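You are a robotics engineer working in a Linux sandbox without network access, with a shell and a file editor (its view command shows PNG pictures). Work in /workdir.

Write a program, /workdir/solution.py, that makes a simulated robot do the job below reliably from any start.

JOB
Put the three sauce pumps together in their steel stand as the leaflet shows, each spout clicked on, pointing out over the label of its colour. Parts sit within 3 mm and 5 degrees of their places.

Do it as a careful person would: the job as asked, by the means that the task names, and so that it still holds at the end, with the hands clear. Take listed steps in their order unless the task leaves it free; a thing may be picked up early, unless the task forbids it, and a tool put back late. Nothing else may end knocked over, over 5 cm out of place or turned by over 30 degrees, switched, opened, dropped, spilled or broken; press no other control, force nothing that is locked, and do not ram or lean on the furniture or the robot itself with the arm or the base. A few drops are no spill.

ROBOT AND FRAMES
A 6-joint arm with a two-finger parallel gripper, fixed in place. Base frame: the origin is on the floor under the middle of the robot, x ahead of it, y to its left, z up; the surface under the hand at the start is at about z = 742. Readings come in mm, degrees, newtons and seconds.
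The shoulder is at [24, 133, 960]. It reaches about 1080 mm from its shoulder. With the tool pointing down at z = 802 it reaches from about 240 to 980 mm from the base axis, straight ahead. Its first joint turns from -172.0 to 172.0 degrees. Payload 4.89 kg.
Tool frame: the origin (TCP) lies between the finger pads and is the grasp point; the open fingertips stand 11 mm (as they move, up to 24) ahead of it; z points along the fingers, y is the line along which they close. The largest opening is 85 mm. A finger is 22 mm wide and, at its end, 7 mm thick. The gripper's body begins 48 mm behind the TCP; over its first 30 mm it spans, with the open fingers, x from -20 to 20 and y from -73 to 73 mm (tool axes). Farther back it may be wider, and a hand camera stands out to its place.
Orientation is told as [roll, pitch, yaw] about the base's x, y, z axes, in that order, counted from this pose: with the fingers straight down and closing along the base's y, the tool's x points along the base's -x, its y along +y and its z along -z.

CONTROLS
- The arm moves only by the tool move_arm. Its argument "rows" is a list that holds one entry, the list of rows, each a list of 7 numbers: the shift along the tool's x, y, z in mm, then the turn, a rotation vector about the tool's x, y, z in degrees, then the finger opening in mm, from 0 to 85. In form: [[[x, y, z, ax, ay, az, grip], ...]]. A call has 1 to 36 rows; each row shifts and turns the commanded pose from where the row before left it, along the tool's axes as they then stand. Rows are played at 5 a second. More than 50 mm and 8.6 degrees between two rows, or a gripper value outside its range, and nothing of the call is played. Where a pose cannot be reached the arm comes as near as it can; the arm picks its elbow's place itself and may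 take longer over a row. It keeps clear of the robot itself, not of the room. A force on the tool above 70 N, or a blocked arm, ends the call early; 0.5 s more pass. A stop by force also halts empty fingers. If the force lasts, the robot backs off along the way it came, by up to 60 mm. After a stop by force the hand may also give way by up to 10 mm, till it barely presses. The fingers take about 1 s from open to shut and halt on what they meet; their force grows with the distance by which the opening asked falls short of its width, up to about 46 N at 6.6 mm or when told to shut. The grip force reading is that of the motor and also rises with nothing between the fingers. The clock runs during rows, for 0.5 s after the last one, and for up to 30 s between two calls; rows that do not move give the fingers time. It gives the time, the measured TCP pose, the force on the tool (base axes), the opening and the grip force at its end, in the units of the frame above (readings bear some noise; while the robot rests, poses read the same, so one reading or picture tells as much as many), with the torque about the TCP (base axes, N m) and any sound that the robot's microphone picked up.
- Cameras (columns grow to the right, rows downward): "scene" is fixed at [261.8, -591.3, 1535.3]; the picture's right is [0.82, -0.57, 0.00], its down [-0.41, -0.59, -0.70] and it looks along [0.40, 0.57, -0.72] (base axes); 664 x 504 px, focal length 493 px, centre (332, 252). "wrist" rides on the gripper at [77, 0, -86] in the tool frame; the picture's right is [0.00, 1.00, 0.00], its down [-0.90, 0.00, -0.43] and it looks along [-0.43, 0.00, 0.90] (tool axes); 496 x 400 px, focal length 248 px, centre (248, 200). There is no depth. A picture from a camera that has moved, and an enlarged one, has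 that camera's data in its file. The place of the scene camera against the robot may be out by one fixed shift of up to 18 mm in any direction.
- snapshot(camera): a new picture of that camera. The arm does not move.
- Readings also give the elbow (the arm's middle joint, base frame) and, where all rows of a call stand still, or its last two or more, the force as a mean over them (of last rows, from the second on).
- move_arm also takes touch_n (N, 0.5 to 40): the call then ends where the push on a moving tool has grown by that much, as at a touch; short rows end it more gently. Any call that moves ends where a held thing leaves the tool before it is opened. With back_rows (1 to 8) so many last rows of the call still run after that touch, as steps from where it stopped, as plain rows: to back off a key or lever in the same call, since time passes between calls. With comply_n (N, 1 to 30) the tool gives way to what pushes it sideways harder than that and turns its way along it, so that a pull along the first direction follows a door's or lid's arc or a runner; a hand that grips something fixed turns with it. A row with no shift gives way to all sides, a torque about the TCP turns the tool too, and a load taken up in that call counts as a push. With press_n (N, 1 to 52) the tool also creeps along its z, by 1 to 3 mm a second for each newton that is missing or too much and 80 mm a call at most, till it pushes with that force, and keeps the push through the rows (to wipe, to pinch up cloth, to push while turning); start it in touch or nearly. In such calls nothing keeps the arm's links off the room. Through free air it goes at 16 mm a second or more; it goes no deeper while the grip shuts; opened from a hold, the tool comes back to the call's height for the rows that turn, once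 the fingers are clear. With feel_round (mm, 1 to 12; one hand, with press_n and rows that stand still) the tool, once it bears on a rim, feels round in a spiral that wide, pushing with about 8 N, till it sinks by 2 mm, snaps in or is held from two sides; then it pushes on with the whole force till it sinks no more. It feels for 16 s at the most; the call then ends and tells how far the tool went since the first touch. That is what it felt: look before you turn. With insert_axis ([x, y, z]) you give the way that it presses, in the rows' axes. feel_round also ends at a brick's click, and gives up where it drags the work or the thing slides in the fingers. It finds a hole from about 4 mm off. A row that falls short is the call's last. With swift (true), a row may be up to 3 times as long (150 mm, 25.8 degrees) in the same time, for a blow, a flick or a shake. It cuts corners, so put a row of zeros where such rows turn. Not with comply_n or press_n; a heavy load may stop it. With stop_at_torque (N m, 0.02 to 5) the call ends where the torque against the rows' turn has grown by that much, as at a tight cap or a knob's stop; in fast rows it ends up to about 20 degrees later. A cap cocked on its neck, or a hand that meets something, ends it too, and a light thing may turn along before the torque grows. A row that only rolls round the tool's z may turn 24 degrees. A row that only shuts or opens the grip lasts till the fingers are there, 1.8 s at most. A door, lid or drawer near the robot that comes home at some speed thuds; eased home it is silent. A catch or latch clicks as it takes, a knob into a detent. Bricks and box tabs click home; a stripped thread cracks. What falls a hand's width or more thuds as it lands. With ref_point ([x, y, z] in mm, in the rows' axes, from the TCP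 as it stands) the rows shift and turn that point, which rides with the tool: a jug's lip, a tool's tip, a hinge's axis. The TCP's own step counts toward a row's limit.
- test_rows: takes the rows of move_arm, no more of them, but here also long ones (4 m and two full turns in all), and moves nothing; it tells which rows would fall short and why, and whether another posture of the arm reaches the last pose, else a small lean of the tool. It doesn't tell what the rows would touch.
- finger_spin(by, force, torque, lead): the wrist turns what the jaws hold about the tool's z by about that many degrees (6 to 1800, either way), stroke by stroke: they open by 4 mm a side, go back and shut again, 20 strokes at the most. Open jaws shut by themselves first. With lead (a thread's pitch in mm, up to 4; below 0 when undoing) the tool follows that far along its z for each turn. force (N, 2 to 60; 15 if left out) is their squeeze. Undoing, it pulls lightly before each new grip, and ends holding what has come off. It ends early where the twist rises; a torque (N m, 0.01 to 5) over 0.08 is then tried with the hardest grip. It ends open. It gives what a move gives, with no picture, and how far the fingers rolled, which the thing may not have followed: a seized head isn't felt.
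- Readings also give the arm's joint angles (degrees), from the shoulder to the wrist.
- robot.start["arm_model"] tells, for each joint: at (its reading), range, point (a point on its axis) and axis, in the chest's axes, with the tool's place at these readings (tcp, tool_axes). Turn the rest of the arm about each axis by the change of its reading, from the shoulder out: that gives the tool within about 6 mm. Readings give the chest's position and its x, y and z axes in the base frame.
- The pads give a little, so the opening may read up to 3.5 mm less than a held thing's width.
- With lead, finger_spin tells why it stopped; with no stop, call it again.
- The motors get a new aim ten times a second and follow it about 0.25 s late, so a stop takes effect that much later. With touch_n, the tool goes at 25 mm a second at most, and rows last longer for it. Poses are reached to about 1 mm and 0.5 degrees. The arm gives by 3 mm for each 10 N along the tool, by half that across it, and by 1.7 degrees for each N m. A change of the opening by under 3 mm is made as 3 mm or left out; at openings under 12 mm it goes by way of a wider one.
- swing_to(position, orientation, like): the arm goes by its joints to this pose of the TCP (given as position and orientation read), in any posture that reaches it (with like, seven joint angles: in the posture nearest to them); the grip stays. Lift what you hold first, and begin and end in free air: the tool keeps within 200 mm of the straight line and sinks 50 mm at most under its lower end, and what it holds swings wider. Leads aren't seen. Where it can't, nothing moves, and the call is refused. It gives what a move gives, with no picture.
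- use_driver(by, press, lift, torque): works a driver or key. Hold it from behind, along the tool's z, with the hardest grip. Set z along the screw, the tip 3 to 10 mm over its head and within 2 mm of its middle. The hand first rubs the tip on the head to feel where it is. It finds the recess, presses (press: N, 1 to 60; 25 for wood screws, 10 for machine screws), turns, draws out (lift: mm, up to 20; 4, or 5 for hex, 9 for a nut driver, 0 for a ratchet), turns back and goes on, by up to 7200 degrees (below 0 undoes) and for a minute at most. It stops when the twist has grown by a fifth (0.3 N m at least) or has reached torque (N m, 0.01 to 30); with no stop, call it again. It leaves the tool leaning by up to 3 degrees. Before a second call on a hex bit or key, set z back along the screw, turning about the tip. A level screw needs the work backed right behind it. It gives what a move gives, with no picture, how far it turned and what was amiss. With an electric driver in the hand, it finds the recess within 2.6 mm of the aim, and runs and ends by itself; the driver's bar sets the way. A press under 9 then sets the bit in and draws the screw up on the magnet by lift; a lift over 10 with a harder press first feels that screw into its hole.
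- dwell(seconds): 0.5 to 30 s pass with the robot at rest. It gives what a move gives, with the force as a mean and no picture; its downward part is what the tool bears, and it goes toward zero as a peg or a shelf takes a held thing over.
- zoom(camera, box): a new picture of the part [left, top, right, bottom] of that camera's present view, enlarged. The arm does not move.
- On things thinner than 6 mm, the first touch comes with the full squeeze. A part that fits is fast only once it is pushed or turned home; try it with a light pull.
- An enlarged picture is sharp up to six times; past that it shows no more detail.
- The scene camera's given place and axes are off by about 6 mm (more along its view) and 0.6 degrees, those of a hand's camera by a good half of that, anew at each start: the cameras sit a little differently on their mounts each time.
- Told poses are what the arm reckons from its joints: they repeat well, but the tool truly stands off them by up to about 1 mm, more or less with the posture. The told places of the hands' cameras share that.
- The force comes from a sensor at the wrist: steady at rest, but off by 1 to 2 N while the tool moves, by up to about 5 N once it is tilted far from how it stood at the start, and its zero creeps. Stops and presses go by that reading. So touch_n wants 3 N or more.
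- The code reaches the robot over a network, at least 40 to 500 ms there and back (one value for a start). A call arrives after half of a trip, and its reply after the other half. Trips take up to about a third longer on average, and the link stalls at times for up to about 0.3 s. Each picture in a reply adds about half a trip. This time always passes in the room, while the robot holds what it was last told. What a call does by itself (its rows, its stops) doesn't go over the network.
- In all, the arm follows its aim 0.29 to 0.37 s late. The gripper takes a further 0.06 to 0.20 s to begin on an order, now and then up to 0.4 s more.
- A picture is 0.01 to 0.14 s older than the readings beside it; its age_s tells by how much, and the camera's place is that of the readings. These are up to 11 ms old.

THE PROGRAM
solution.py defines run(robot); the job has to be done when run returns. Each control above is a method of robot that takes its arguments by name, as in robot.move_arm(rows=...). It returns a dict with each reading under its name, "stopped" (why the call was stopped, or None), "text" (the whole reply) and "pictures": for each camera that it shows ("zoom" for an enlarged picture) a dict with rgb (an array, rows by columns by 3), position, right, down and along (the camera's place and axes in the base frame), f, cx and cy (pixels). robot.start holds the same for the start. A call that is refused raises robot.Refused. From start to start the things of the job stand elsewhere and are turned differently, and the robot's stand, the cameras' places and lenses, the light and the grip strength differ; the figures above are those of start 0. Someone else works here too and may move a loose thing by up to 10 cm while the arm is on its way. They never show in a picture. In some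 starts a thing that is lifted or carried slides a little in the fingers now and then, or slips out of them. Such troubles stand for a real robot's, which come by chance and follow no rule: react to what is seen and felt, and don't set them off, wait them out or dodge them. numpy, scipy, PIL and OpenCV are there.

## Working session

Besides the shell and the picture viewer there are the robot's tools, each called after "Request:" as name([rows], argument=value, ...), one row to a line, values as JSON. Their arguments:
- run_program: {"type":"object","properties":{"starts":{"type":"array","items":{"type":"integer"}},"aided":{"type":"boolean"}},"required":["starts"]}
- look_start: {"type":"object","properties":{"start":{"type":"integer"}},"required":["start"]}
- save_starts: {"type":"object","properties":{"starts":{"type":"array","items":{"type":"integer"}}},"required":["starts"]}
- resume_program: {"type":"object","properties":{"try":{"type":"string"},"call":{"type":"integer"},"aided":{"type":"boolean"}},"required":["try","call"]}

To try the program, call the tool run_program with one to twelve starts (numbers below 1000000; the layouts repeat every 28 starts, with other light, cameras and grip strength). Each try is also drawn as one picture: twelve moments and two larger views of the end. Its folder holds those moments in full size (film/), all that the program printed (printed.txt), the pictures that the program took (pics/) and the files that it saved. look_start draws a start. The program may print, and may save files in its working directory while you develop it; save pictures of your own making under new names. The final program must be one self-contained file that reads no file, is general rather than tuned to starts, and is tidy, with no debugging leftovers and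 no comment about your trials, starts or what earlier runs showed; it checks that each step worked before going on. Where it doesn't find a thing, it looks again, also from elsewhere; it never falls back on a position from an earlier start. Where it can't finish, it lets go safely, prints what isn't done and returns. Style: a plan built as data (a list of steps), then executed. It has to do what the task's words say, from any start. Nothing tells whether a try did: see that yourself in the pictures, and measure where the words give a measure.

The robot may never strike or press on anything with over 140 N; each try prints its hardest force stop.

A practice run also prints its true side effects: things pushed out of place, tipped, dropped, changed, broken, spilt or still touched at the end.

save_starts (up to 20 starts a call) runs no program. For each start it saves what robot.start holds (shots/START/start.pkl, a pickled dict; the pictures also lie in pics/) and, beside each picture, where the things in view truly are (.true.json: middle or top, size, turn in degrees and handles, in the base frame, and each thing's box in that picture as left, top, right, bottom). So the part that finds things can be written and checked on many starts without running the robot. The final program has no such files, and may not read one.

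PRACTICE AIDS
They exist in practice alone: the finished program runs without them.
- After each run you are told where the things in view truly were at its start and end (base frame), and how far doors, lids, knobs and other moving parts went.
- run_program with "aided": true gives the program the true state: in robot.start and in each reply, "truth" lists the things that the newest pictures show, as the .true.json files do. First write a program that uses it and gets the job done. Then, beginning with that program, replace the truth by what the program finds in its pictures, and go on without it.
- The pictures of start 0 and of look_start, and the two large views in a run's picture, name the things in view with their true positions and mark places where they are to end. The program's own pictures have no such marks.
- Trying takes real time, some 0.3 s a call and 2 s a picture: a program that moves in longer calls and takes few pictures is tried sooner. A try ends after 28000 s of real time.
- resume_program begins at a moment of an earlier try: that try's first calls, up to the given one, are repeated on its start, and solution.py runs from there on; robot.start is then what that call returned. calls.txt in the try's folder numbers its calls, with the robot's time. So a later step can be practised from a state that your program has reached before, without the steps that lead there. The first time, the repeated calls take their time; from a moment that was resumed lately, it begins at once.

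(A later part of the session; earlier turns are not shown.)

```bash
cd /workdir; ls -R runs/003_start0; cut -c1-600 runs/003_start0/printed.txt; cat runs/003_start0/calls.txt | cut -c1-200; python3 -c "
import cv2,glob
for f in sorted(glob.glob('runs/003_start0/pics/*.png')): print(f,cv2.imread(f).shape)"
```

```text
runs/003_start0:
calls.txt
film
film.png
pics
printed.txt
solution.py

runs/003_start0/film:
00_0s.png
01_0s.png
02_0s.png
03_0s.png
04_0s.png
05_0s.png
06_3s.png
07_3s.png
08_3s.png
09_3s.png
10_3s.png
11_3s.png

runs/003_start0/pics:
000_scene.json
000_scene.png
000_wrist.json
000_wrist.png
001_zoom.json
001_zoom.png
002_zoom.json
002_zoom.png
003_zoom.json
003_zoom.png
004_zoom.json
004_zoom.png
005_zoom.json
005_zoom.png
006_zoom.json
006_zoom.png
007_zoom.json
007_zoom.png
008_zoom.json
008_zoom.png
009_zoom.json
009_zoom.png
dict_keys(['stopped', 'text', 'time_s', 'position', 'orientation', 'ft_force', 'wrist_torque', 'opening', 'finger_force', 'joint angles', 'elbow', 'chest position', 'chest axes', 'truth', 'pictures', 'arm_model'])
[{'name': 'sauce pump stand', 'centre': [559.0, 18.0, 766.0], 'size': [270.0, 132.0, 50.0], 'yaw': -86.0, 'tilt': 0, 'foot_top_z': [741.0, 791.0]}, {'name': 'sauce pot', 'centre': [713.0, 74.0, 786.0], 'size': [58.0, 110.0, 90.0], 'yaw': 150.0, 'tilt': 0, 'foot_top_z': [741.0, 831.0]}, {'name': 'pump lid', 'centre': [545.0, 210.0, 755.0], 'size': [58.0, 110.0, 27.0], 'yaw': -92.0, 'tilt': 0, 'foot_top_z': [741.0, 768.0]}, {'name': 'pump barrel', 'centre': [856.0, -281.0, 794.0], 'size': [36.0, 36.0, 109.0], 'yaw': 102.0, 'tilt': 0, 'foot_top_z': [740.0, 849.0]}, {'name': 'pump plunger', 'centr
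2.24 times; it has an f, cx and cy of its own {'position': array([ 261.8, -591.3, 1535.3]), 'right': array([ 0.8238, -0.5668,  0.    ]), 'down': array([-0.4065, -0.5909, -0.6968]), 'along': array([ 0.395 ,  0.5741, -0.7172]), 'f': 1104.7, 'cx': 90.1, 'cy': 396.5, 'age_s': 0.023}
{'stopped': None, 'text': "time_s: 3.1\nposition: [553.1, 43.9, 1049.6]\norientation: [0.2, 0.1, 0.0]\nft_force: [-0.1, 0.0, 0.5]\nwrist_torque: [-0.03, -0.06, 0.0]\nopening: 85.3\nfinger_force: 0.1\njoint angles: [-10.7, -0.5, 0.0, 104.3, 103.7, 89.9, -10.7]\nelbow: [57.8, 7.9, 1384.7]\njoints allow a turn about the tool's z of: [180.0, -160.0]\nchest position: [0.0, -0.1, 960.1]\nchest axes: [[1.0, -0.0001, 0.0], [0.0001, 1.0, 0.0], [0.0, 0.0, 1.0]]", 'time_s': 3.1, 'position': [553.1, 43.9, 1049.6], 'orientation': [0.2, 0.1, 0.0], 'ft_force': [-0.1, 0.0, 0.5], 'wrist_torque': [-0.03, -0.06,
1 0.1 s zoom
2 0.2 s zoom
3 0.4 s zoom
4 0.5 s zoom
5 0.7 s zoom
6 0.8 s zoom
7 1.0 s zoom
8 1.1 s zoom
9 1.3 s zoom
10 3.1 s move_arm
runs/003_start0/pics/000_scene.png (504, 664, 3)
runs/003_start0/pics/000_wrist.png (400, 496, 3)
runs/003_start0/pics/001_zoom.png (504, 664, 3)
runs/003_start0/pics/002_zoom.png (504, 664, 3)
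runs/003_start0/pics/003_zoom.png (504, 664, 3)
runs/003_start0/pics/004_zoom.png (504, 664, 3)
runs/003_start0/pics/005_zoom.png (504, 664, 3)
runs/003_start0/pics/006_zoom.png (504, 664, 3)
runs/003_start0/pics/007_zoom.png (504, 664, 3)
runs/003_start0/pics/008_zoom.png (504, 664, 3)
runs/003_start0/pics/009_zoom.png (504, 664, 3)
```

```bash
cd /workdir; cat > mont.py <<'EOF'
import sys, cv2, numpy as np, os
def mont(files,out,cols=2,scale=1.0,label=True):
    ims=[cv2.imread(f) if isinstance(f,str) else f for f in files]
    if scale!=1: ims=[cv2.resize(i,None,fx=scale,fy=scale,interpolation=cv2.INTER_CUBIC if scale>1 else cv2.INTER_AREA) for i in ims]
    h=max(i.shape[0] for i in ims); w=max(i.shape[1] for i in ims)
    rows=(len(ims)+cols-1)//cols
    M=np.zeros((rows*h,cols*w,3),np.uint8)
    for k,i in enumerate(ims):
        if i.ndim==2: i=cv2.cvtColor(i,cv2.COLOR_GRAY2BGR)
        i=i.copy()
        if label and isinstance(files[k],str): cv2.putText(i,os.path.basename(files[k])[:-4],(4,14),0,0.45,(0,255,0),1)
        M[k//cols*h:k//cols*h+i.shape[0],k%cols*w:k%cols*w+i.shape[1]]=i
    cv2.imwrite(out,M)
if __name__=='__main__':
    mont(sys.argv[4:],sys.argv[1],int(sys.argv[2]),float(sys.argv[3]))
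EOF
python3 mont.py tmp/a.png 2 1 runs/003_start0/pics/00[2-5]_zoom.png; python3 mont.py tmp/b.png 2 1 runs/003_start0/pics/00[6-9]_zoom.png
```

```text
(no output)
```

View /workdir/tmp/a.png

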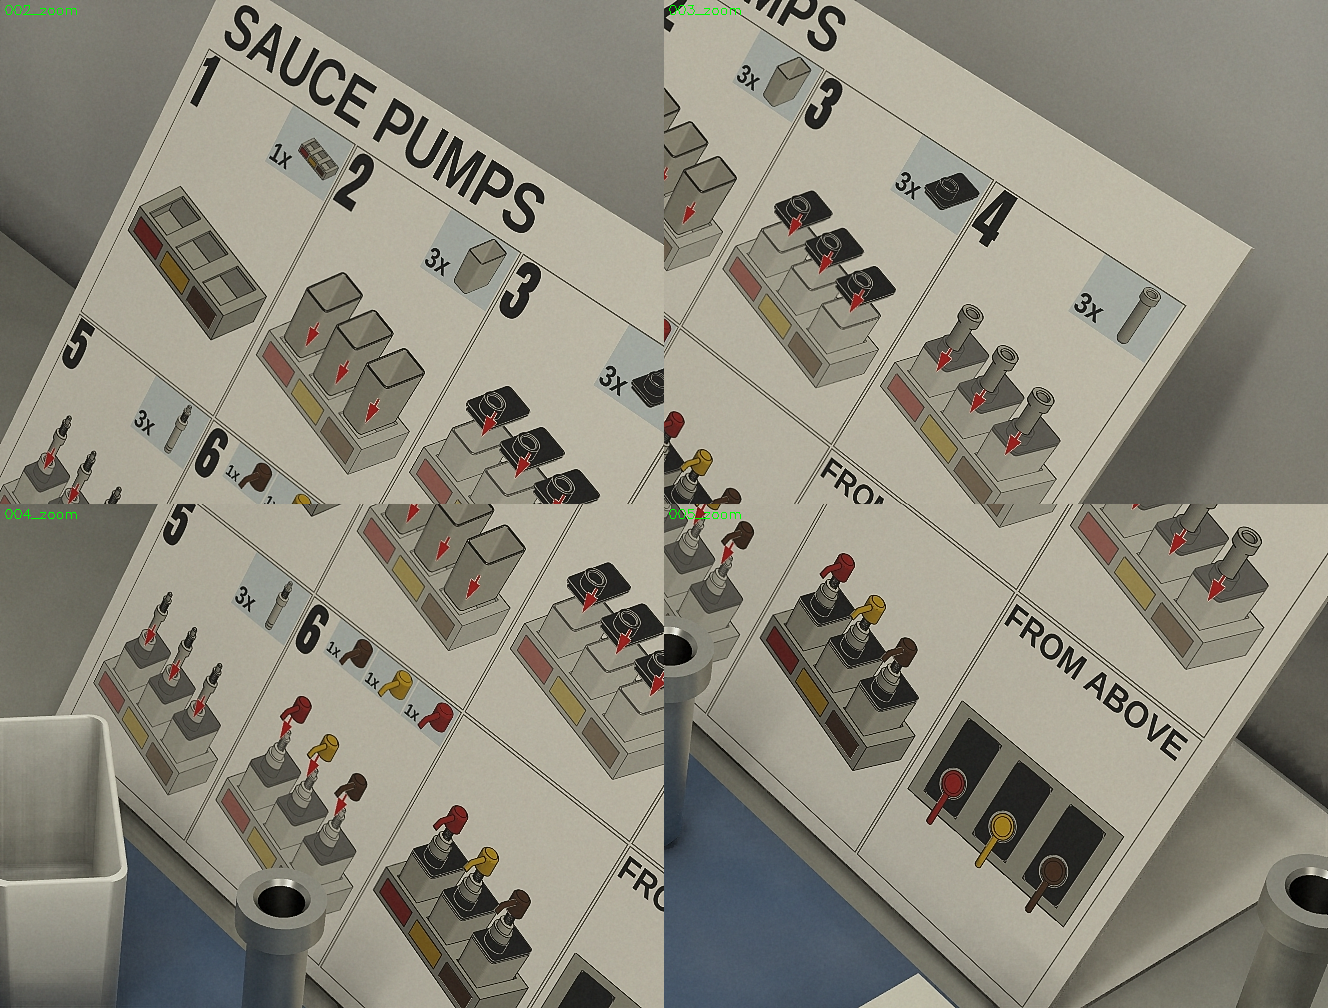

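View /workdir/tmp/b.png

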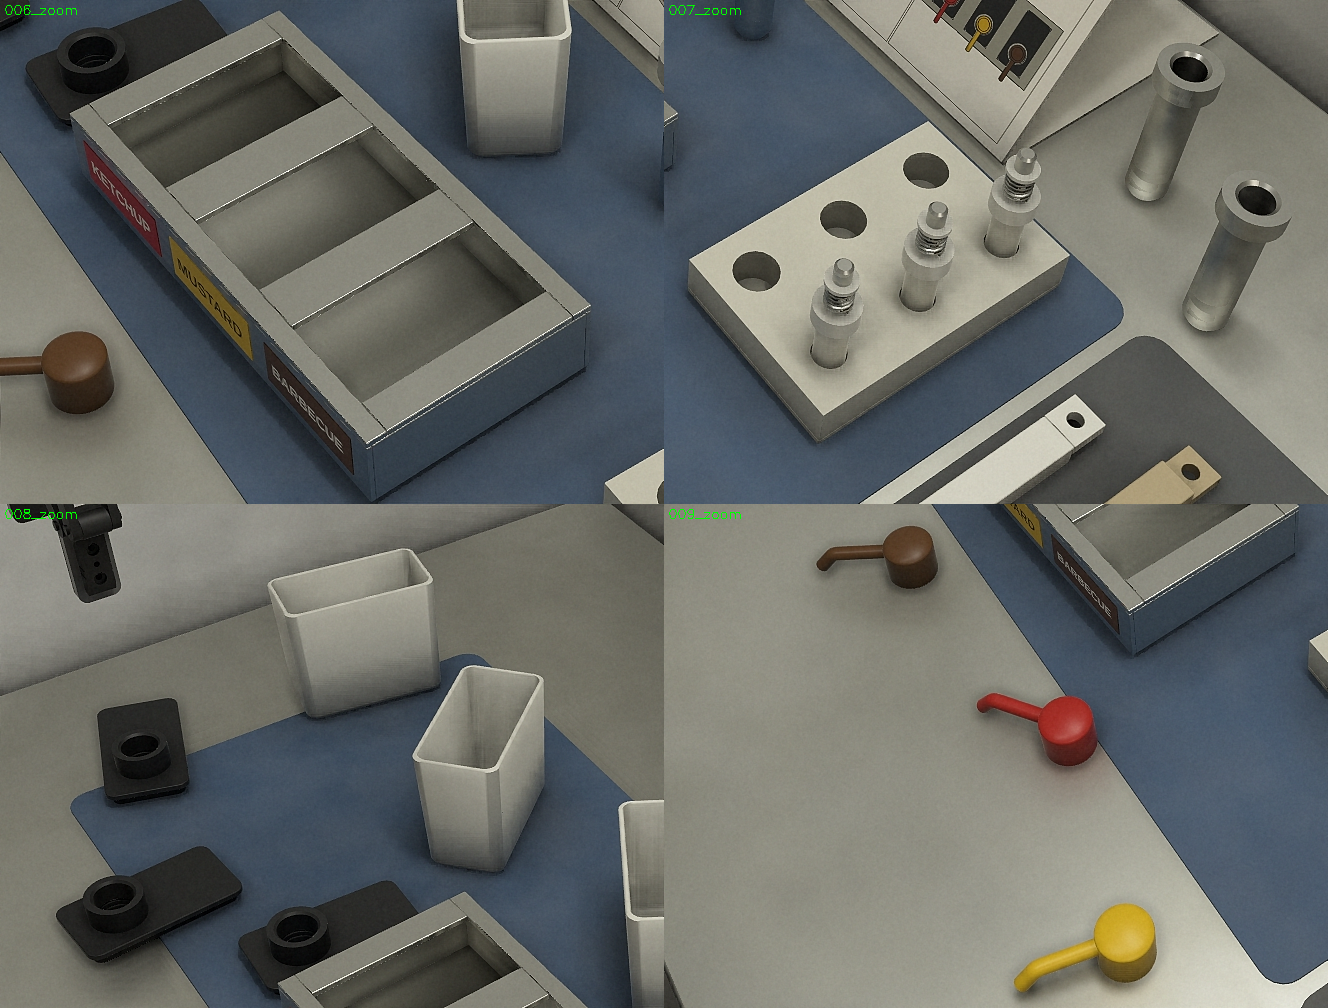

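Request:
look_start(start=2)

```text
time_s: 0.0
position: [399.5, 233.0, 1023.6]
orientation: [0.0, 0.0, 0.0]
ft_force: [0.0, 0.0, 0.0]
wrist_torque: [0.0, 0.0, 0.0]
opening: 85.2
finger_force: 0.0
joint angles: [15.5, -11.8, 0.0, 118.1, 106.3, 90.0, 15.5]
elbow: [-25.3, -15.9, 1376.1]
chest position: [-0.2, 0.1, 960.1]
chest axes: [[1.0, 0.0, 0.0], [0.0, 1.0, 0.0], [0.0, 0.0, 1.0]]
pictures: runs/004_start2/pics/000_scene.png, runs/004_start2/pics/000_wrist.png
```

View /workdir/runs/003_start0/film.png

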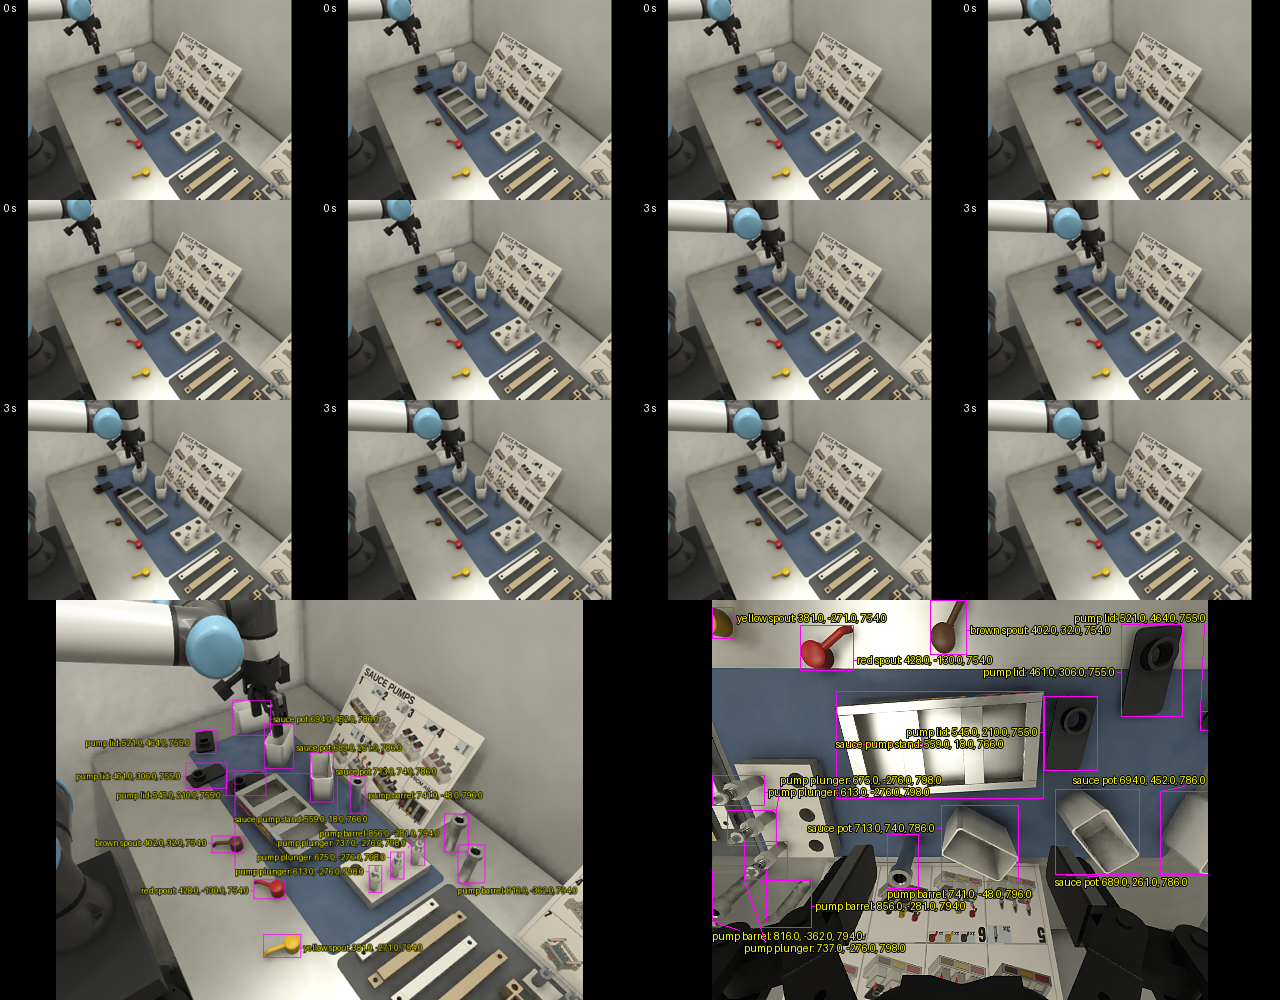

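```bash
cd /workdir; cat > dev.py <<'EOF'
import numpy as np, pickle, json
from scipy.spatial.transform import Rotation as Rot
R0=np.diag([-1.,1,-1])
def pose(p,R):
    T=np.eye(4); T[:3,:3]=R; T[:3,3]=p; return T
def rpy(r,p,y): return Rot.from_euler('xyz',[r,p,y],degrees=True).as_matrix()
def tool(p,yaw=0,lean=0):
    # lean>0: fingers point away from the camera side
    return pose(p,rpy(0,-lean,yaw)@R0)
class Arm:
    def __init__(s,robot):
        s.robot=robot; s.grip=85; s.note(robot.start); s.log=[]
    def note(s,r):
        s.r=r; s.T=pose(r['position'],rpy(*r['orientation'])@R0)
        if 'truth' in r: s.truth=r['truth']
        return r
    def show(s,tag=''):
        r=s.r; print(tag,r['time_s'],r['position'],r['orientation'],'F',r['ft_force'],'M',r['wrist_torque'],'op',r['opening'],r['finger_force'],'stop',r['stopped'],[l for l in r['text'].split('\n') if l.split(':')[0] not in ('time_s','position','orientation','ft_force','wrist_torque','opening','finger_force','joint angles','elbow','chest position','chest axes',"joints allow a turn about the tool's z of")])
    def rows(s,A,B,step=45,turn=8):
        rv=Rot.from_matrix(A[:3,:3].T@B[:3,:3]).as_rotvec()
        n=int(max(1,np.ceil(np.linalg.norm(B[:3,3]-A[:3,3])/step),np.ceil(np.degrees(np.linalg.norm(rv))/turn)))
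        out=[];P=A
        for k in range(1,n+1):
            Q=pose(A[:3,3]+(B[:3,3]-A[:3,3])*k/n,A[:3,:3]@Rot.from_rotvec(rv*k/n).as_matrix())
            D=np.linalg.inv(P)@Q; P=Q
            out.append([*map(float,D[:3,3]),*map(float,Rot.from_matrix(D[:3,:3]).as_rotvec(degrees=True)),float(s.grip)])
        return out
    def go(s,*Ts,step=45,turn=8,still=0,**kw):
        rows=[];A=s.T
        for B in Ts: rows+=s.rows(A,B,step,turn); A=B
        rows+=[[0,0,0,0,0,0,float(s.grip)]]*still
        for i in range(0,len(rows),36):
            s.note(s.robot.move_arm(rows=[rows[i:i+36]],**kw))
            if s.r['stopped']: break
        return s.r
    def shift(s,d,**kw):
        B=s.T.copy(); B[:3,3]+=d; return s.go(B,**kw)
    def fingers(s,g,n=1):
        s.grip=g; return s.note(s.robot.move_arm(rows=[[[0,0,0,0,0,0,float(g)]]*n]))
    def dwell(s,t=0.5): return s.note(s.robot.dwell(seconds=t))
    def snap(s,cam='wrist'):
        r=s.robot.snapshot(camera=cam)
        if 'truth' in r: s.truth=r['truth']
        return r['pictures'][cam]
    def cam(s):
        return s.T@pose([77,0,-86],np.array([[0,1,0],[-.903,0,-.43],[-.43,0,.903]]).T)
    def zoom_at(s,p,size,cam='wrist'):
        if cam=='wrist':
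            C=s.cam(); f,cx,cy=247.5,248,200
        else:
            c=s.robot.start['pictures']['scene'] if 'scene' in s.robot.start.get('pictures',{}) else s.snap('scene'); C=pose(c['position'],np.array([c['right'],c['down'],c['along']]).T); f,cx,cy=c['f'],c['cx'],c['cy']
        q=C[:3,:3].T@(np.array(p)-C[:3,3]); u,v=cx+f*q[0]/q[2],cy+f*q[1]/q[2]; h=f*size/2/q[2]; w=h*cx/cy
        box=[max(0,u-w),max(0,v-h),min(2*cx,u+w),min(2*cy,v+h)]
        r=s.robot.zoom(camera=cam,box=[int(round(b)) for b in box])
        if 'truth' in r: s.truth=r['truth']
        return r['pictures']['zoom']
    def find(s,name,near):
        c=[t for t in s.truth if t['name']==name]
        return min(c,key=lambda t:np.linalg.norm(np.array(t['centre'][:2])-near))
EOF
cat > solution.py <<'EOF'
import sys; sys.path.insert(0,'/workdir')
from dev import *
def run(robot):
    a=Arm(robot)
    def look(p,yaw,h,size,lean=0,back=0):
        T=tool([p[0],p[1],p[2]+h],yaw,lean); T[:3,3]+=rpy(0,0,yaw)@np.array([-back,0,0])
        a.go(T); a.show(); a.dwell(); a.show(); print(np.round(T[:3,3]-a.T[:3,3],2)); a.zoom_at(p,size)
    for yaw in (0,80,160,80,-80,-160,-80): look([559,18,791],yaw,170,300)
    look([559,18,791],0,170,260,back=-77)
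    look([689,261,831],42,100,130,back=-77)
    look([689,261,800],42,130,150,back=60)
    look([461,306,755],5,130,130,back=-77)
    look([461,306,755],5,130,100,back=60)
    look([461,306,755],90,130,100,back=60)
    look([402,32,755],60,130,100,back=-77)
    look([428,-130,755],-60,130,100,back=60)
    look([428,-130,755],-60,200,100,back=60)
    look([613,-276,820],0,130,100,back=60)
    look([613,-276,850],0,80,50,back=-77)
    look([741,-48,800],0,140,130,back=80)
    look([741,-48,850],0,90,50,back=-40)
EOF
```

```text
(no output)
```

Request:
run_program(starts=[0], aided=true)

```text
start 0: the program ran to its end; ended at 77 s after 60 calls; force stops 0; side effects: none; picture: runs/005_start0/film.png
truly, at the start (base frame, mm): sauce pump stand middle [559.0, 18.0, 766.0], turned -86.0 degrees; sauce pot middle [713.0, 74.0, 786.0], turned 150.0 degrees; pump lid middle [545.0, 210.0, 755.0], turned -92.0 degrees; pump barrel middle [856.0, -281.0, 794.0], turned 102.0 degrees; pump plunger middle [613.0, -276.0, 798.0], turned -90.0 degrees; sauce pot middle [689.0, 261.0, 786.0], turned 132.0 degrees; pump lid middle [461.0, 306.0, 755.0], turned -85.0 degrees; pump barrel middle [741.0, -48.0, 796.0], turned 132.0 degrees; pump plunger middle [675.0, -276.0, 798.0], turned -90.0 degrees; sauce pot middle [694.0, 452.0, 786.0], turned -100.0 degrees; pump lid middle [521.0, 464.0, 755.0], turned -18.0 degrees; pump barrel middle [816.0, -362.0, 794.0], turned -49.0 degrees; pump plunger middle [737.0, -276.0, 798.0], turned -90.0 degrees; red spout middle [428.0, -130.0, 754.0], turned -146.0 degrees; yellow spout middle [381.0, -271.0, 754.0], turned -104.0 degrees; brown spout middle [402.0, 32.0, 754.0], turned -121.0 degrees
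truly, at the end (base frame, mm): sauce pump stand middle [559.0, 18.0, 766.0], turned -86.0 degrees; sauce pot middle [713.0, 74.0, 786.0], turned 150.0 degrees; pump lid middle [545.0, 210.0, 755.0], turned -92.0 degrees; pump barrel middle [856.0, -281.0, 794.0], turned 102.0 degrees; pump plunger middle [613.0, -276.0, 798.0], turned -90.0 degrees; sauce pot middle [689.0, 261.0, 786.0], turned 132.0 degrees; pump lid middle [461.0, 306.0, 755.0], turned -85.0 degrees; pump barrel middle [741.0, -48.0, 796.0], turned 132.0 degrees; pump plunger middle [675.0, -276.0, 798.0], turned -90.0 degrees; sauce pot middle [694.0, 452.0, 786.0], turned -100.0 degrees; pump lid middle [521.0, 464.0, 755.0], turned -18.0 degrees; pump barrel middle [816.0, -362.0, 794.0], turned -49.0 degrees; pump plunger middle [737.0, -276.0, 798.0], turned -90.0 degrees; red spout middle [428.0, -130.0, 754.0], turned -146.0 degrees; yellow spout middle [381.0, -271.0, 754.0], turned -104.0 degrees; brown spout middle [402.0, 32.0, 754.0], turned -121.0 degrees
[-0.09 -0.69 -0.9 ]
 47.2 [401.6, 300.3, 884.3] [0.2, -0.2, 5.0] F [0.4, -0.1, -0.3] M [0.01, 0.05, -0.03] op 85.3 0.0 stop None []
 48.3 [401.6, 300.4, 884.3] [0.1, -0.1, 4.9] F [0.0, 0.0, -0.1] M [0.0, -0.02, -0.04] op 85.3 0.0 stop None ['mean force: [0.2, -0.1, -0.21]']
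[-0.37  0.37  0.7 ]
 51.5 [460.3, 246.8, 885.7] [-0.2, -0.2, 90.0] F [0.2, 0.7, -0.4] M [-0.1, -0.01, -0.01] op 85.3 0.0 stop None []
 52.6 [460.2, 246.8, 885.9] [-0.2, -0.2, 89.9] F [0.4, 0.6, -0.2] M [-0.09, 0.03, -0.01] op 85.3 0.0 stop None ['mean force: [0.38, 0.61, -0.24]']
[ 0.8 -0.8 -0.9]
 54.3 [440.9, 98.3, 885.1] [0.2, 0.0, 60.2] F [0.1, 0.5, -0.1] M [-0.09, -0.01, -0.03] op 85.3 0.1 stop None []
 55.4 [441.0, 98.4, 885.2] [0.2, 0.2, 60.2] F [0.2, 0.7, -0.4] M [-0.12, 0.01, -0.02] op 85.3 0.0 stop None ['mean force: [0.1, 0.71, -0.17]']
[-0.5   0.28 -0.2 ]
 59.5 [397.4, -77.9, 884.8] [0.0, 0.0, -60.1] F [-0.1, 0.7, 0.2] M [-0.11, -0.03, -0.01] op 85.3 0.0 stop None []
 60.6 [397.4, -77.9, 884.8] [0.0, 0.0, -60.1] F [0.0, 0.6, 0.0] M [-0.1, -0.02, -0.01] op 85.3 0.1 stop None ['mean force: [0.04, 0.55, -0.05]']
[ 0.6  -0.14  0.2 ]
 62.0 [397.5, -78.0, 954.9] [0.0, -0.1, -60.1] F [0.1, 0.2, -0.1] M [-0.03, -0.01, -0.03] op 85.3 0.2 stop None []
 63.0 [397.5, -78.0, 954.8] [0.0, 0.0, -60.1] F [0.4, 0.5, -0.1] M [-0.08, 0.04, -0.02] op 85.3 0.1 stop None ['mean force: [0.37, 0.43, -0.21]']
[ 0.5  -0.04  0.2 ]
 65.8 [553.7, -275.9, 950.5] [0.0, -0.2, 0.1] F [0.0, 0.7, 0.0] M [-0.1, -0.01, -0.03] op 85.3 0.1 stop None []
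 66.9 [553.8, -276.0, 950.6] [0.0, -0.2, 0.1] F [0.0, 0.4, 0.2] M [-0.07, -0.03, -0.02] op 85.3 0.0 stop None ['mean force: [0.04, 0.32, 0.2]']
[-0.8  0.  -0.6]
 69.5 [689.7, -276.4, 930.5] [0.0, 0.0, 0.1] F [0.1, 0.5, -0.2] M [-0.06, 0.0, -0.01] op 85.3 0.1 stop None []
 70.6 [689.7, -276.3, 930.5] [0.0, 0.0, 0.1] F [-0.2, 0.9, -0.1] M [-0.11, -0.04, -0.01] op 85.3 0.1 stop None ['mean force: [0.05, 0.59, -0.17]']
[ 0.3  0.3 -0.5]
 72.8 [660.8, -47.8, 939.6] [-0.1, 0.0, 0.1] F [0.0, -0.6, 0.3] M [0.08, -0.01, -0.03] op 85.3 0.1 stop None []
 73.8 [660.9, -47.8, 939.7] [0.0, 0.0, 0.1] F [0.0, -0.8, 0.1] M [0.11, -0.02, -0.02] op 85.3 0.1 stop None ['mean force: [0.11, -0.67, 0.37]']
[ 0.1 -0.2  0.3]
 75.4 [780.9, -48.3, 939.5] [0.0, 0.2, 0.1] F [0.2, 0.3, -0.2] M [-0.07, -0.01, -0.02] op 85.3 0.1 stop None []
 76.5 [780.7, -48.6, 939.6] [0.0, 0.0, 0.1] F [0.0, 0.5, -0.1] M [-0.08, -0.03, -0.01] op 85.3 0.1 stop None ['mean force: [0.03, 0.47, -0.14]']
[0.3 0.6 0.4]
```

```bash
cd /workdir; ls runs/005_start0/pics | tr '\n' ' '; F=(runs/005_start0/pics/*_zoom.png); python3 mont.py tmp/a.png 4 1 ${F[@]:0:8}; python3 mont.py tmp/b.png 4 1 ${F[@]:8:12}
```

```text
000_scene.json 000_scene.png 000_wrist.json 000_wrist.png 003_zoom.json 003_zoom.png 007_zoom.json 007_zoom.png 011_zoom.json 011_zoom.png 014_zoom.json 014_zoom.png 018_zoom.json 018_zoom.png 022_zoom.json 022_zoom.png 025_zoom.json 025_zoom.png 029_zoom.json 029_zoom.png 033_zoom.json 033_zoom.png 036_zoom.json 036_zoom.png 040_zoom.json 040_zoom.png 043_zoom.json 043_zoom.png 047_zoom.json 047_zoom.png 050_zoom.json 050_zoom.png 054_zoom.json 054_zoom.png 057_zoom.json 057_zoom.png 061_zoom.json 061_zoom.png 064_zoom.json 064_zoom.png 068_zoom.json 068_zoom.png 071_zoom.json 071_zoom.png 
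```

View /workdir/tmp/a.png

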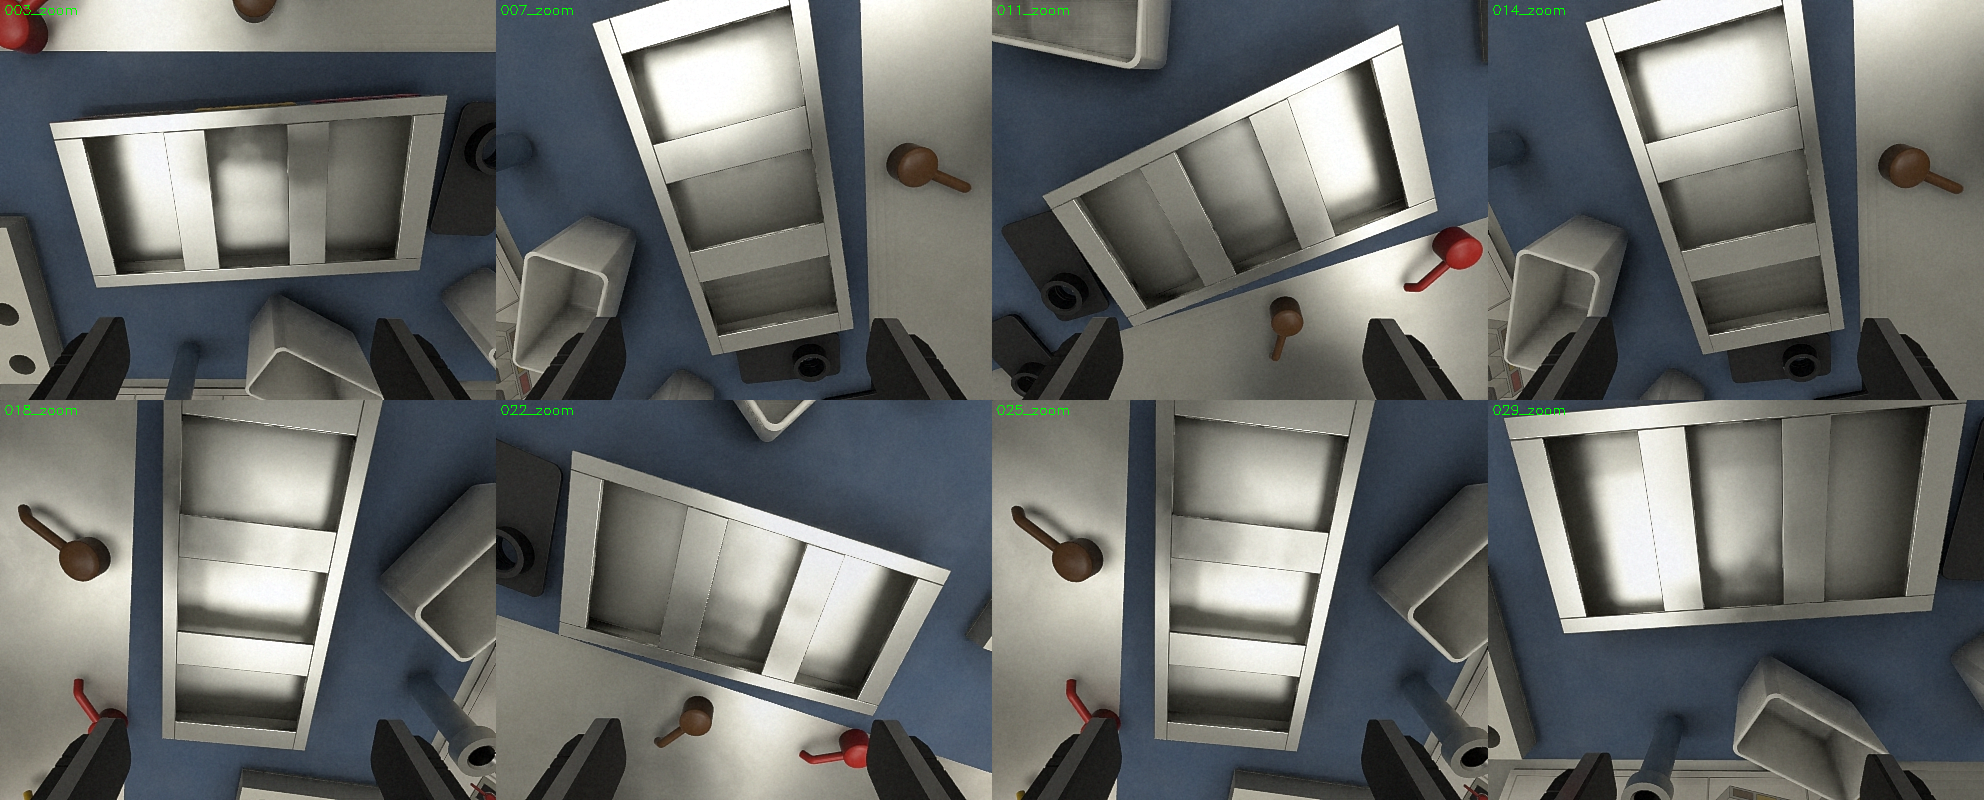

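View /workdir/tmp/b.png

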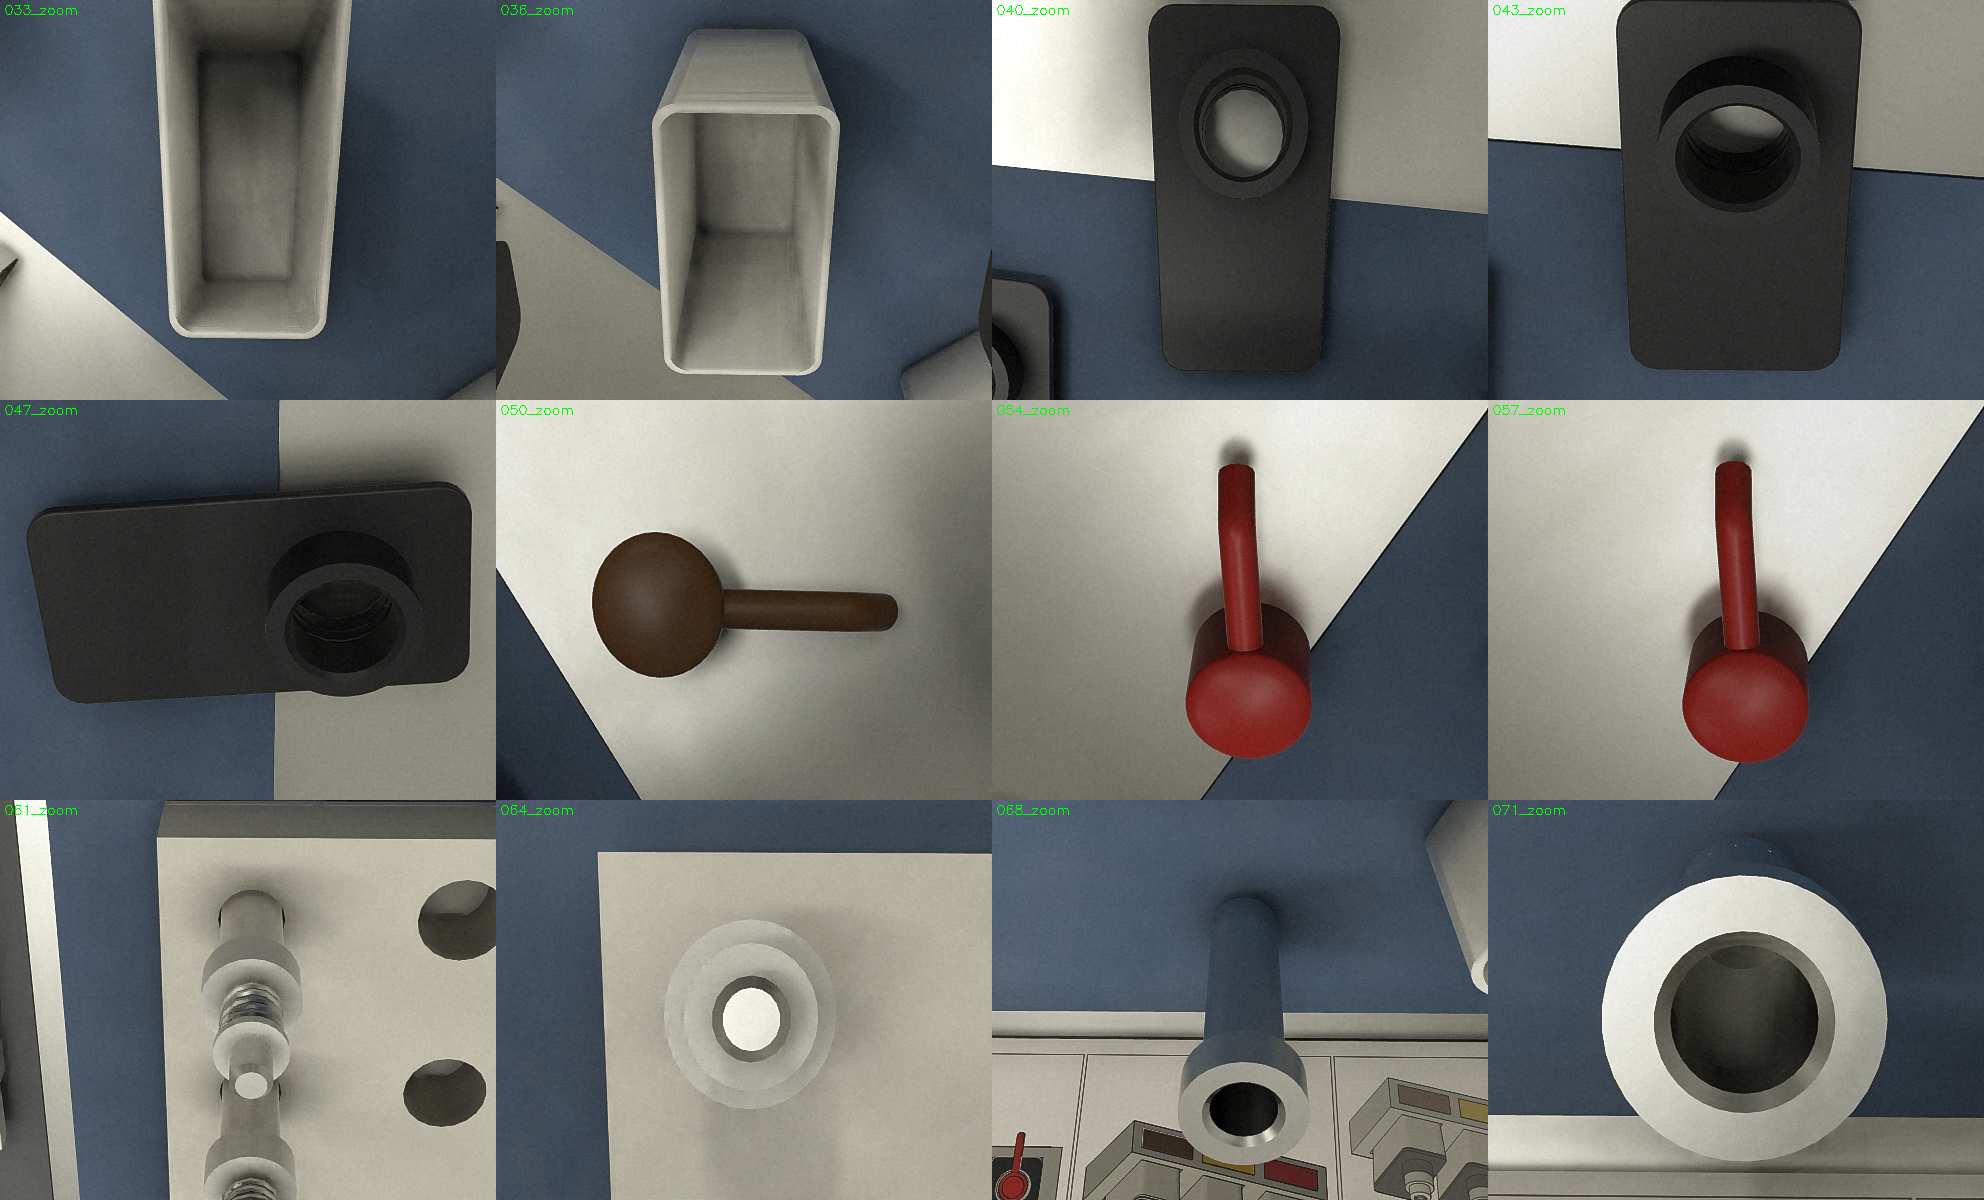

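```bash
cd /workdir; cat > vis.py <<'EOF'
import numpy as np, cv2, json, glob
from dev import *
class Pic:
    def __init__(s,f):
        s.name=f; j=json.load(open(f.replace('.png','.json'))); s.bgr=cv2.imread(f)
        R=np.array([j['right'],j['down'],j['along']]).T; R=Rot.from_matrix(R).as_matrix()
        s.C0=pose(j['position'],R); s.C=s.C0.copy(); s.f,s.cx,s.cy=j['f'],j['cx'],j['cy']
        s.im=cv2.GaussianBlur(s.bgr.astype(np.float32),(0,0),0.8)
    def fix(s,x): s.C=s.C0@pose(x[:3],Rot.from_rotvec(x[3:6],degrees=True).as_matrix())
    def proj(s,P):
        q=(P-s.C[:3,3])@s.C[:3,:3]; return np.stack([s.cx+s.f*q[...,0]/q[...,2]-.5,s.cy+s.f*q[...,1]/q[...,2]-.5],-1)
    def ortho(s,T,half,res):
        xs=np.arange(-half[0],half[0],res); ys=np.arange(-half[1],half[1],res)
        X,Y=np.meshgrid(xs,ys); P=np.stack([X,Y,0*X],-1)@T[:3,:3].T+T[:3,3]
        uv=s.proj(P).astype(np.float32); return cv2.remap(s.bgr,uv[...,0],uv[...,1],cv2.INTER_CUBIC)
def grid(im,half,res,step=10):
    im=im.copy()
    for x in np.arange(-(half[0]//step)*step,half[0],step):
        u=int(round((x+half[0])/res)); cv2.line(im,(u,0),(u,8),(0,255,0)); cv2.putText(im,'%d'%x,(u-8,20),0,.33,(0,255,0))
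        for y in np.arange(-(half[1]//step)*step,half[1],step):
            v=int(round((y+half[1])/res)); cv2.circle(im,(u,v),1,(0,0,255),-1)
    for y in np.arange(-(half[1]//step)*step,half[1],step):
        v=int(round((y+half[1])/res)); cv2.putText(im,'%d'%y,(2,v+4),0,.33,(0,255,0))
    return im
def edges(pic,P,Tn,reach):
    uv=pic.proj(P); t=pic.proj(P+Tn*.1)-uv; t/=np.linalg.norm(t,axis=1)[:,None]; n=np.stack([-t[:,1],t[:,0]],1)
    s=np.arange(-reach-1,reach+1.01,.5); g=(uv[:,None]+n[:,None]*s[None,:,None]).astype(np.float32)
    prof=sum(cv2.remap(pic.im,(g+t[:,None]*k).astype(np.float32),None,cv2.INTER_LINEAR) for k in(-1.5,0,1.5))/3
    d=np.linalg.norm(prof[:,2:]-prof[:,:-2],axis=2); k=np.argmax(d[:,1:-1],1)+1; i=np.arange(len(P))
    a,b,c=d[i,k-1],d[i,k],d[i,k+1]; off=s[1:-1][k]+.25*(a-c)/np.minimum(a-2*b+c,-1e-6)
    h,w=pic.im.shape[:2]; ok=(b>2)&(b>=a)&(b>=c)&(uv[:,0]>reach+2)&(uv[:,0]<w-reach-3)&(uv[:,1]>reach+2)&(uv[:,1]<h-reach-3)
    return uv+n*np.where(ok,off,0)[:,None],n,ok
def line(a,b,n=20):
    a,b=np.array(a,float),np.array(b,float); s=np.linspace(.04,.96,n)[:,None]; return a+(b-a)*s,np.tile((b-a)/np.linalg.norm(b-a),(n,1))
def rect(x,y,z,c=(0,0),n=20):
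    p=[(c[0]-x,c[1]-y,z),(c[0]+x,c[1]-y,z),(c[0]+x,c[1]+y,z),(c[0]-x,c[1]+y,z)]; return cat([line(p[i],p[(i+1)%4],n) for i in range(4)])
def rrect(x,y,z,r,n=20):
    return cat([line((-x+r,-y,z),(x-r,-y,z),n),line((-x+r,y,z),(x-r,y,z),n),line((-x,-y+r,z),(-x,y-r,z),n),line((x,-y+r,z),(x,y-r,z),n)])
def circ(r,z,c=(0,0),n=48,a0=0,a1=360):
    a=np.radians(np.linspace(a0,a1,n,endpoint=False)); return np.stack([c[0]+r*np.cos(a),c[1]+r*np.sin(a),z+0*a],1),np.stack([-np.sin(a),np.cos(a),0*a],1)
def cat(L): return np.vstack([l[0] for l in L]),np.vstack([l[1] for l in L])
def put(m,T): return m[0]@T[:3,:3].T+T[:3,3],m[1]@T[:3,:3].T
from scipy.optimize import least_squares
def fit(pics,model,x,reaches,prior=None):
    # model(x,pic)->(P,T) and sets the camera
    x=np.array(x,float)
    for reach in reaches:
        obs=[edges(p,*model(x,p),reach) for p in pics]
        def res(x):
            r=[]
            for p,(e,n,ok) in zip(pics,obs):
                P=model(x,p)[0]; r.append(((p.proj(P)-e)*n).sum(1)[ok])
            if prior: r.append(prior(x))
            return np.concatenate(r)
        o=least_squares(res,x,loss='cauchy',f_scale=max(.4,reach/6)); x=o.x
    r=res(x); print('med',np.median(abs(r)).round(3),'inl',(abs(r)<1).mean().round(2),len(r))
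    return x
def draw(p,P,s=1):
    im=cv2.resize(p.bgr,None,fx=s,fy=s,interpolation=cv2.INTER_CUBIC)
    for u in (p.proj(P)+.5)*s-.5: cv2.circle(im,(int(u[0]*16),int(u[1]*16)),12,(0,255,0),-1,cv2.LINE_AA,4)
    return im
np.set_printoptions(suppress=True,precision=2,linewidth=180)
EOF
cat > t1.py <<'EOF'
from vis import *
from mont import mont
F=sorted(glob.glob('runs/005_start0/pics/*_zoom.png')); P=[Pic(f) for f in F]
def m(x,p):
    p.fix(x[:6]); return put(rect(x[10],x[11],0,n=30),pose([x[6],x[7],x[8]],rpy(0,0,x[9])))
x=fit(P[:8],m,[0]*6+[559,18,791,-86,135,66],[10,6,4,2,2],prior=lambda x:np.array([x[2]*.1]))
print(x)
T=pose(x[6:9],rpy(0,0,x[9]))
mont([grid(P[i].ortho(T,(145,75),.2),(145,75),.2) for i in (0,5)],'tmp/a.png',1)
for p in P[:8]:
    y=fit([p],lambda y,p:put(rect(x[10],x[11],0,n=30),pose(y[:3],rpy(0,0,y[3]))),x[6:10],[2]); print(y-x[6:10])
EOF
python3 t1.py
```

```text
med 0.1 inl 1.0 831
[ -0.85  -2.11   0.22   0.38  -0.11  -0.32 558.78  17.9  788.16 -86.09 135.13  65.81]
med 0.058 inl 1.0 120
[-0.02 -0.    0.1   0.01]
med 0.08 inl 1.0 97
[-0.13  0.04  0.01  0.04]
med 0.075 inl 1.0 120
[ 0.    0.02 -0.07 -0.04]
med 0.063 inl 1.0 97
[ 0.05 -0.1   0.02  0.02]
med 0.088 inl 1.0 89
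[-0.07 -0.36 -0.32  0.04]
med 0.067 inl 1.0 120
[-0.01  0.06 -0.17 -0.02]
med 0.112 inl 1.0 89
[ 0.16 -0.31 -0.15  0.01]
med 0.082 inl 1.0 98
[ 0.   -0.    0.05 -0.01]
```

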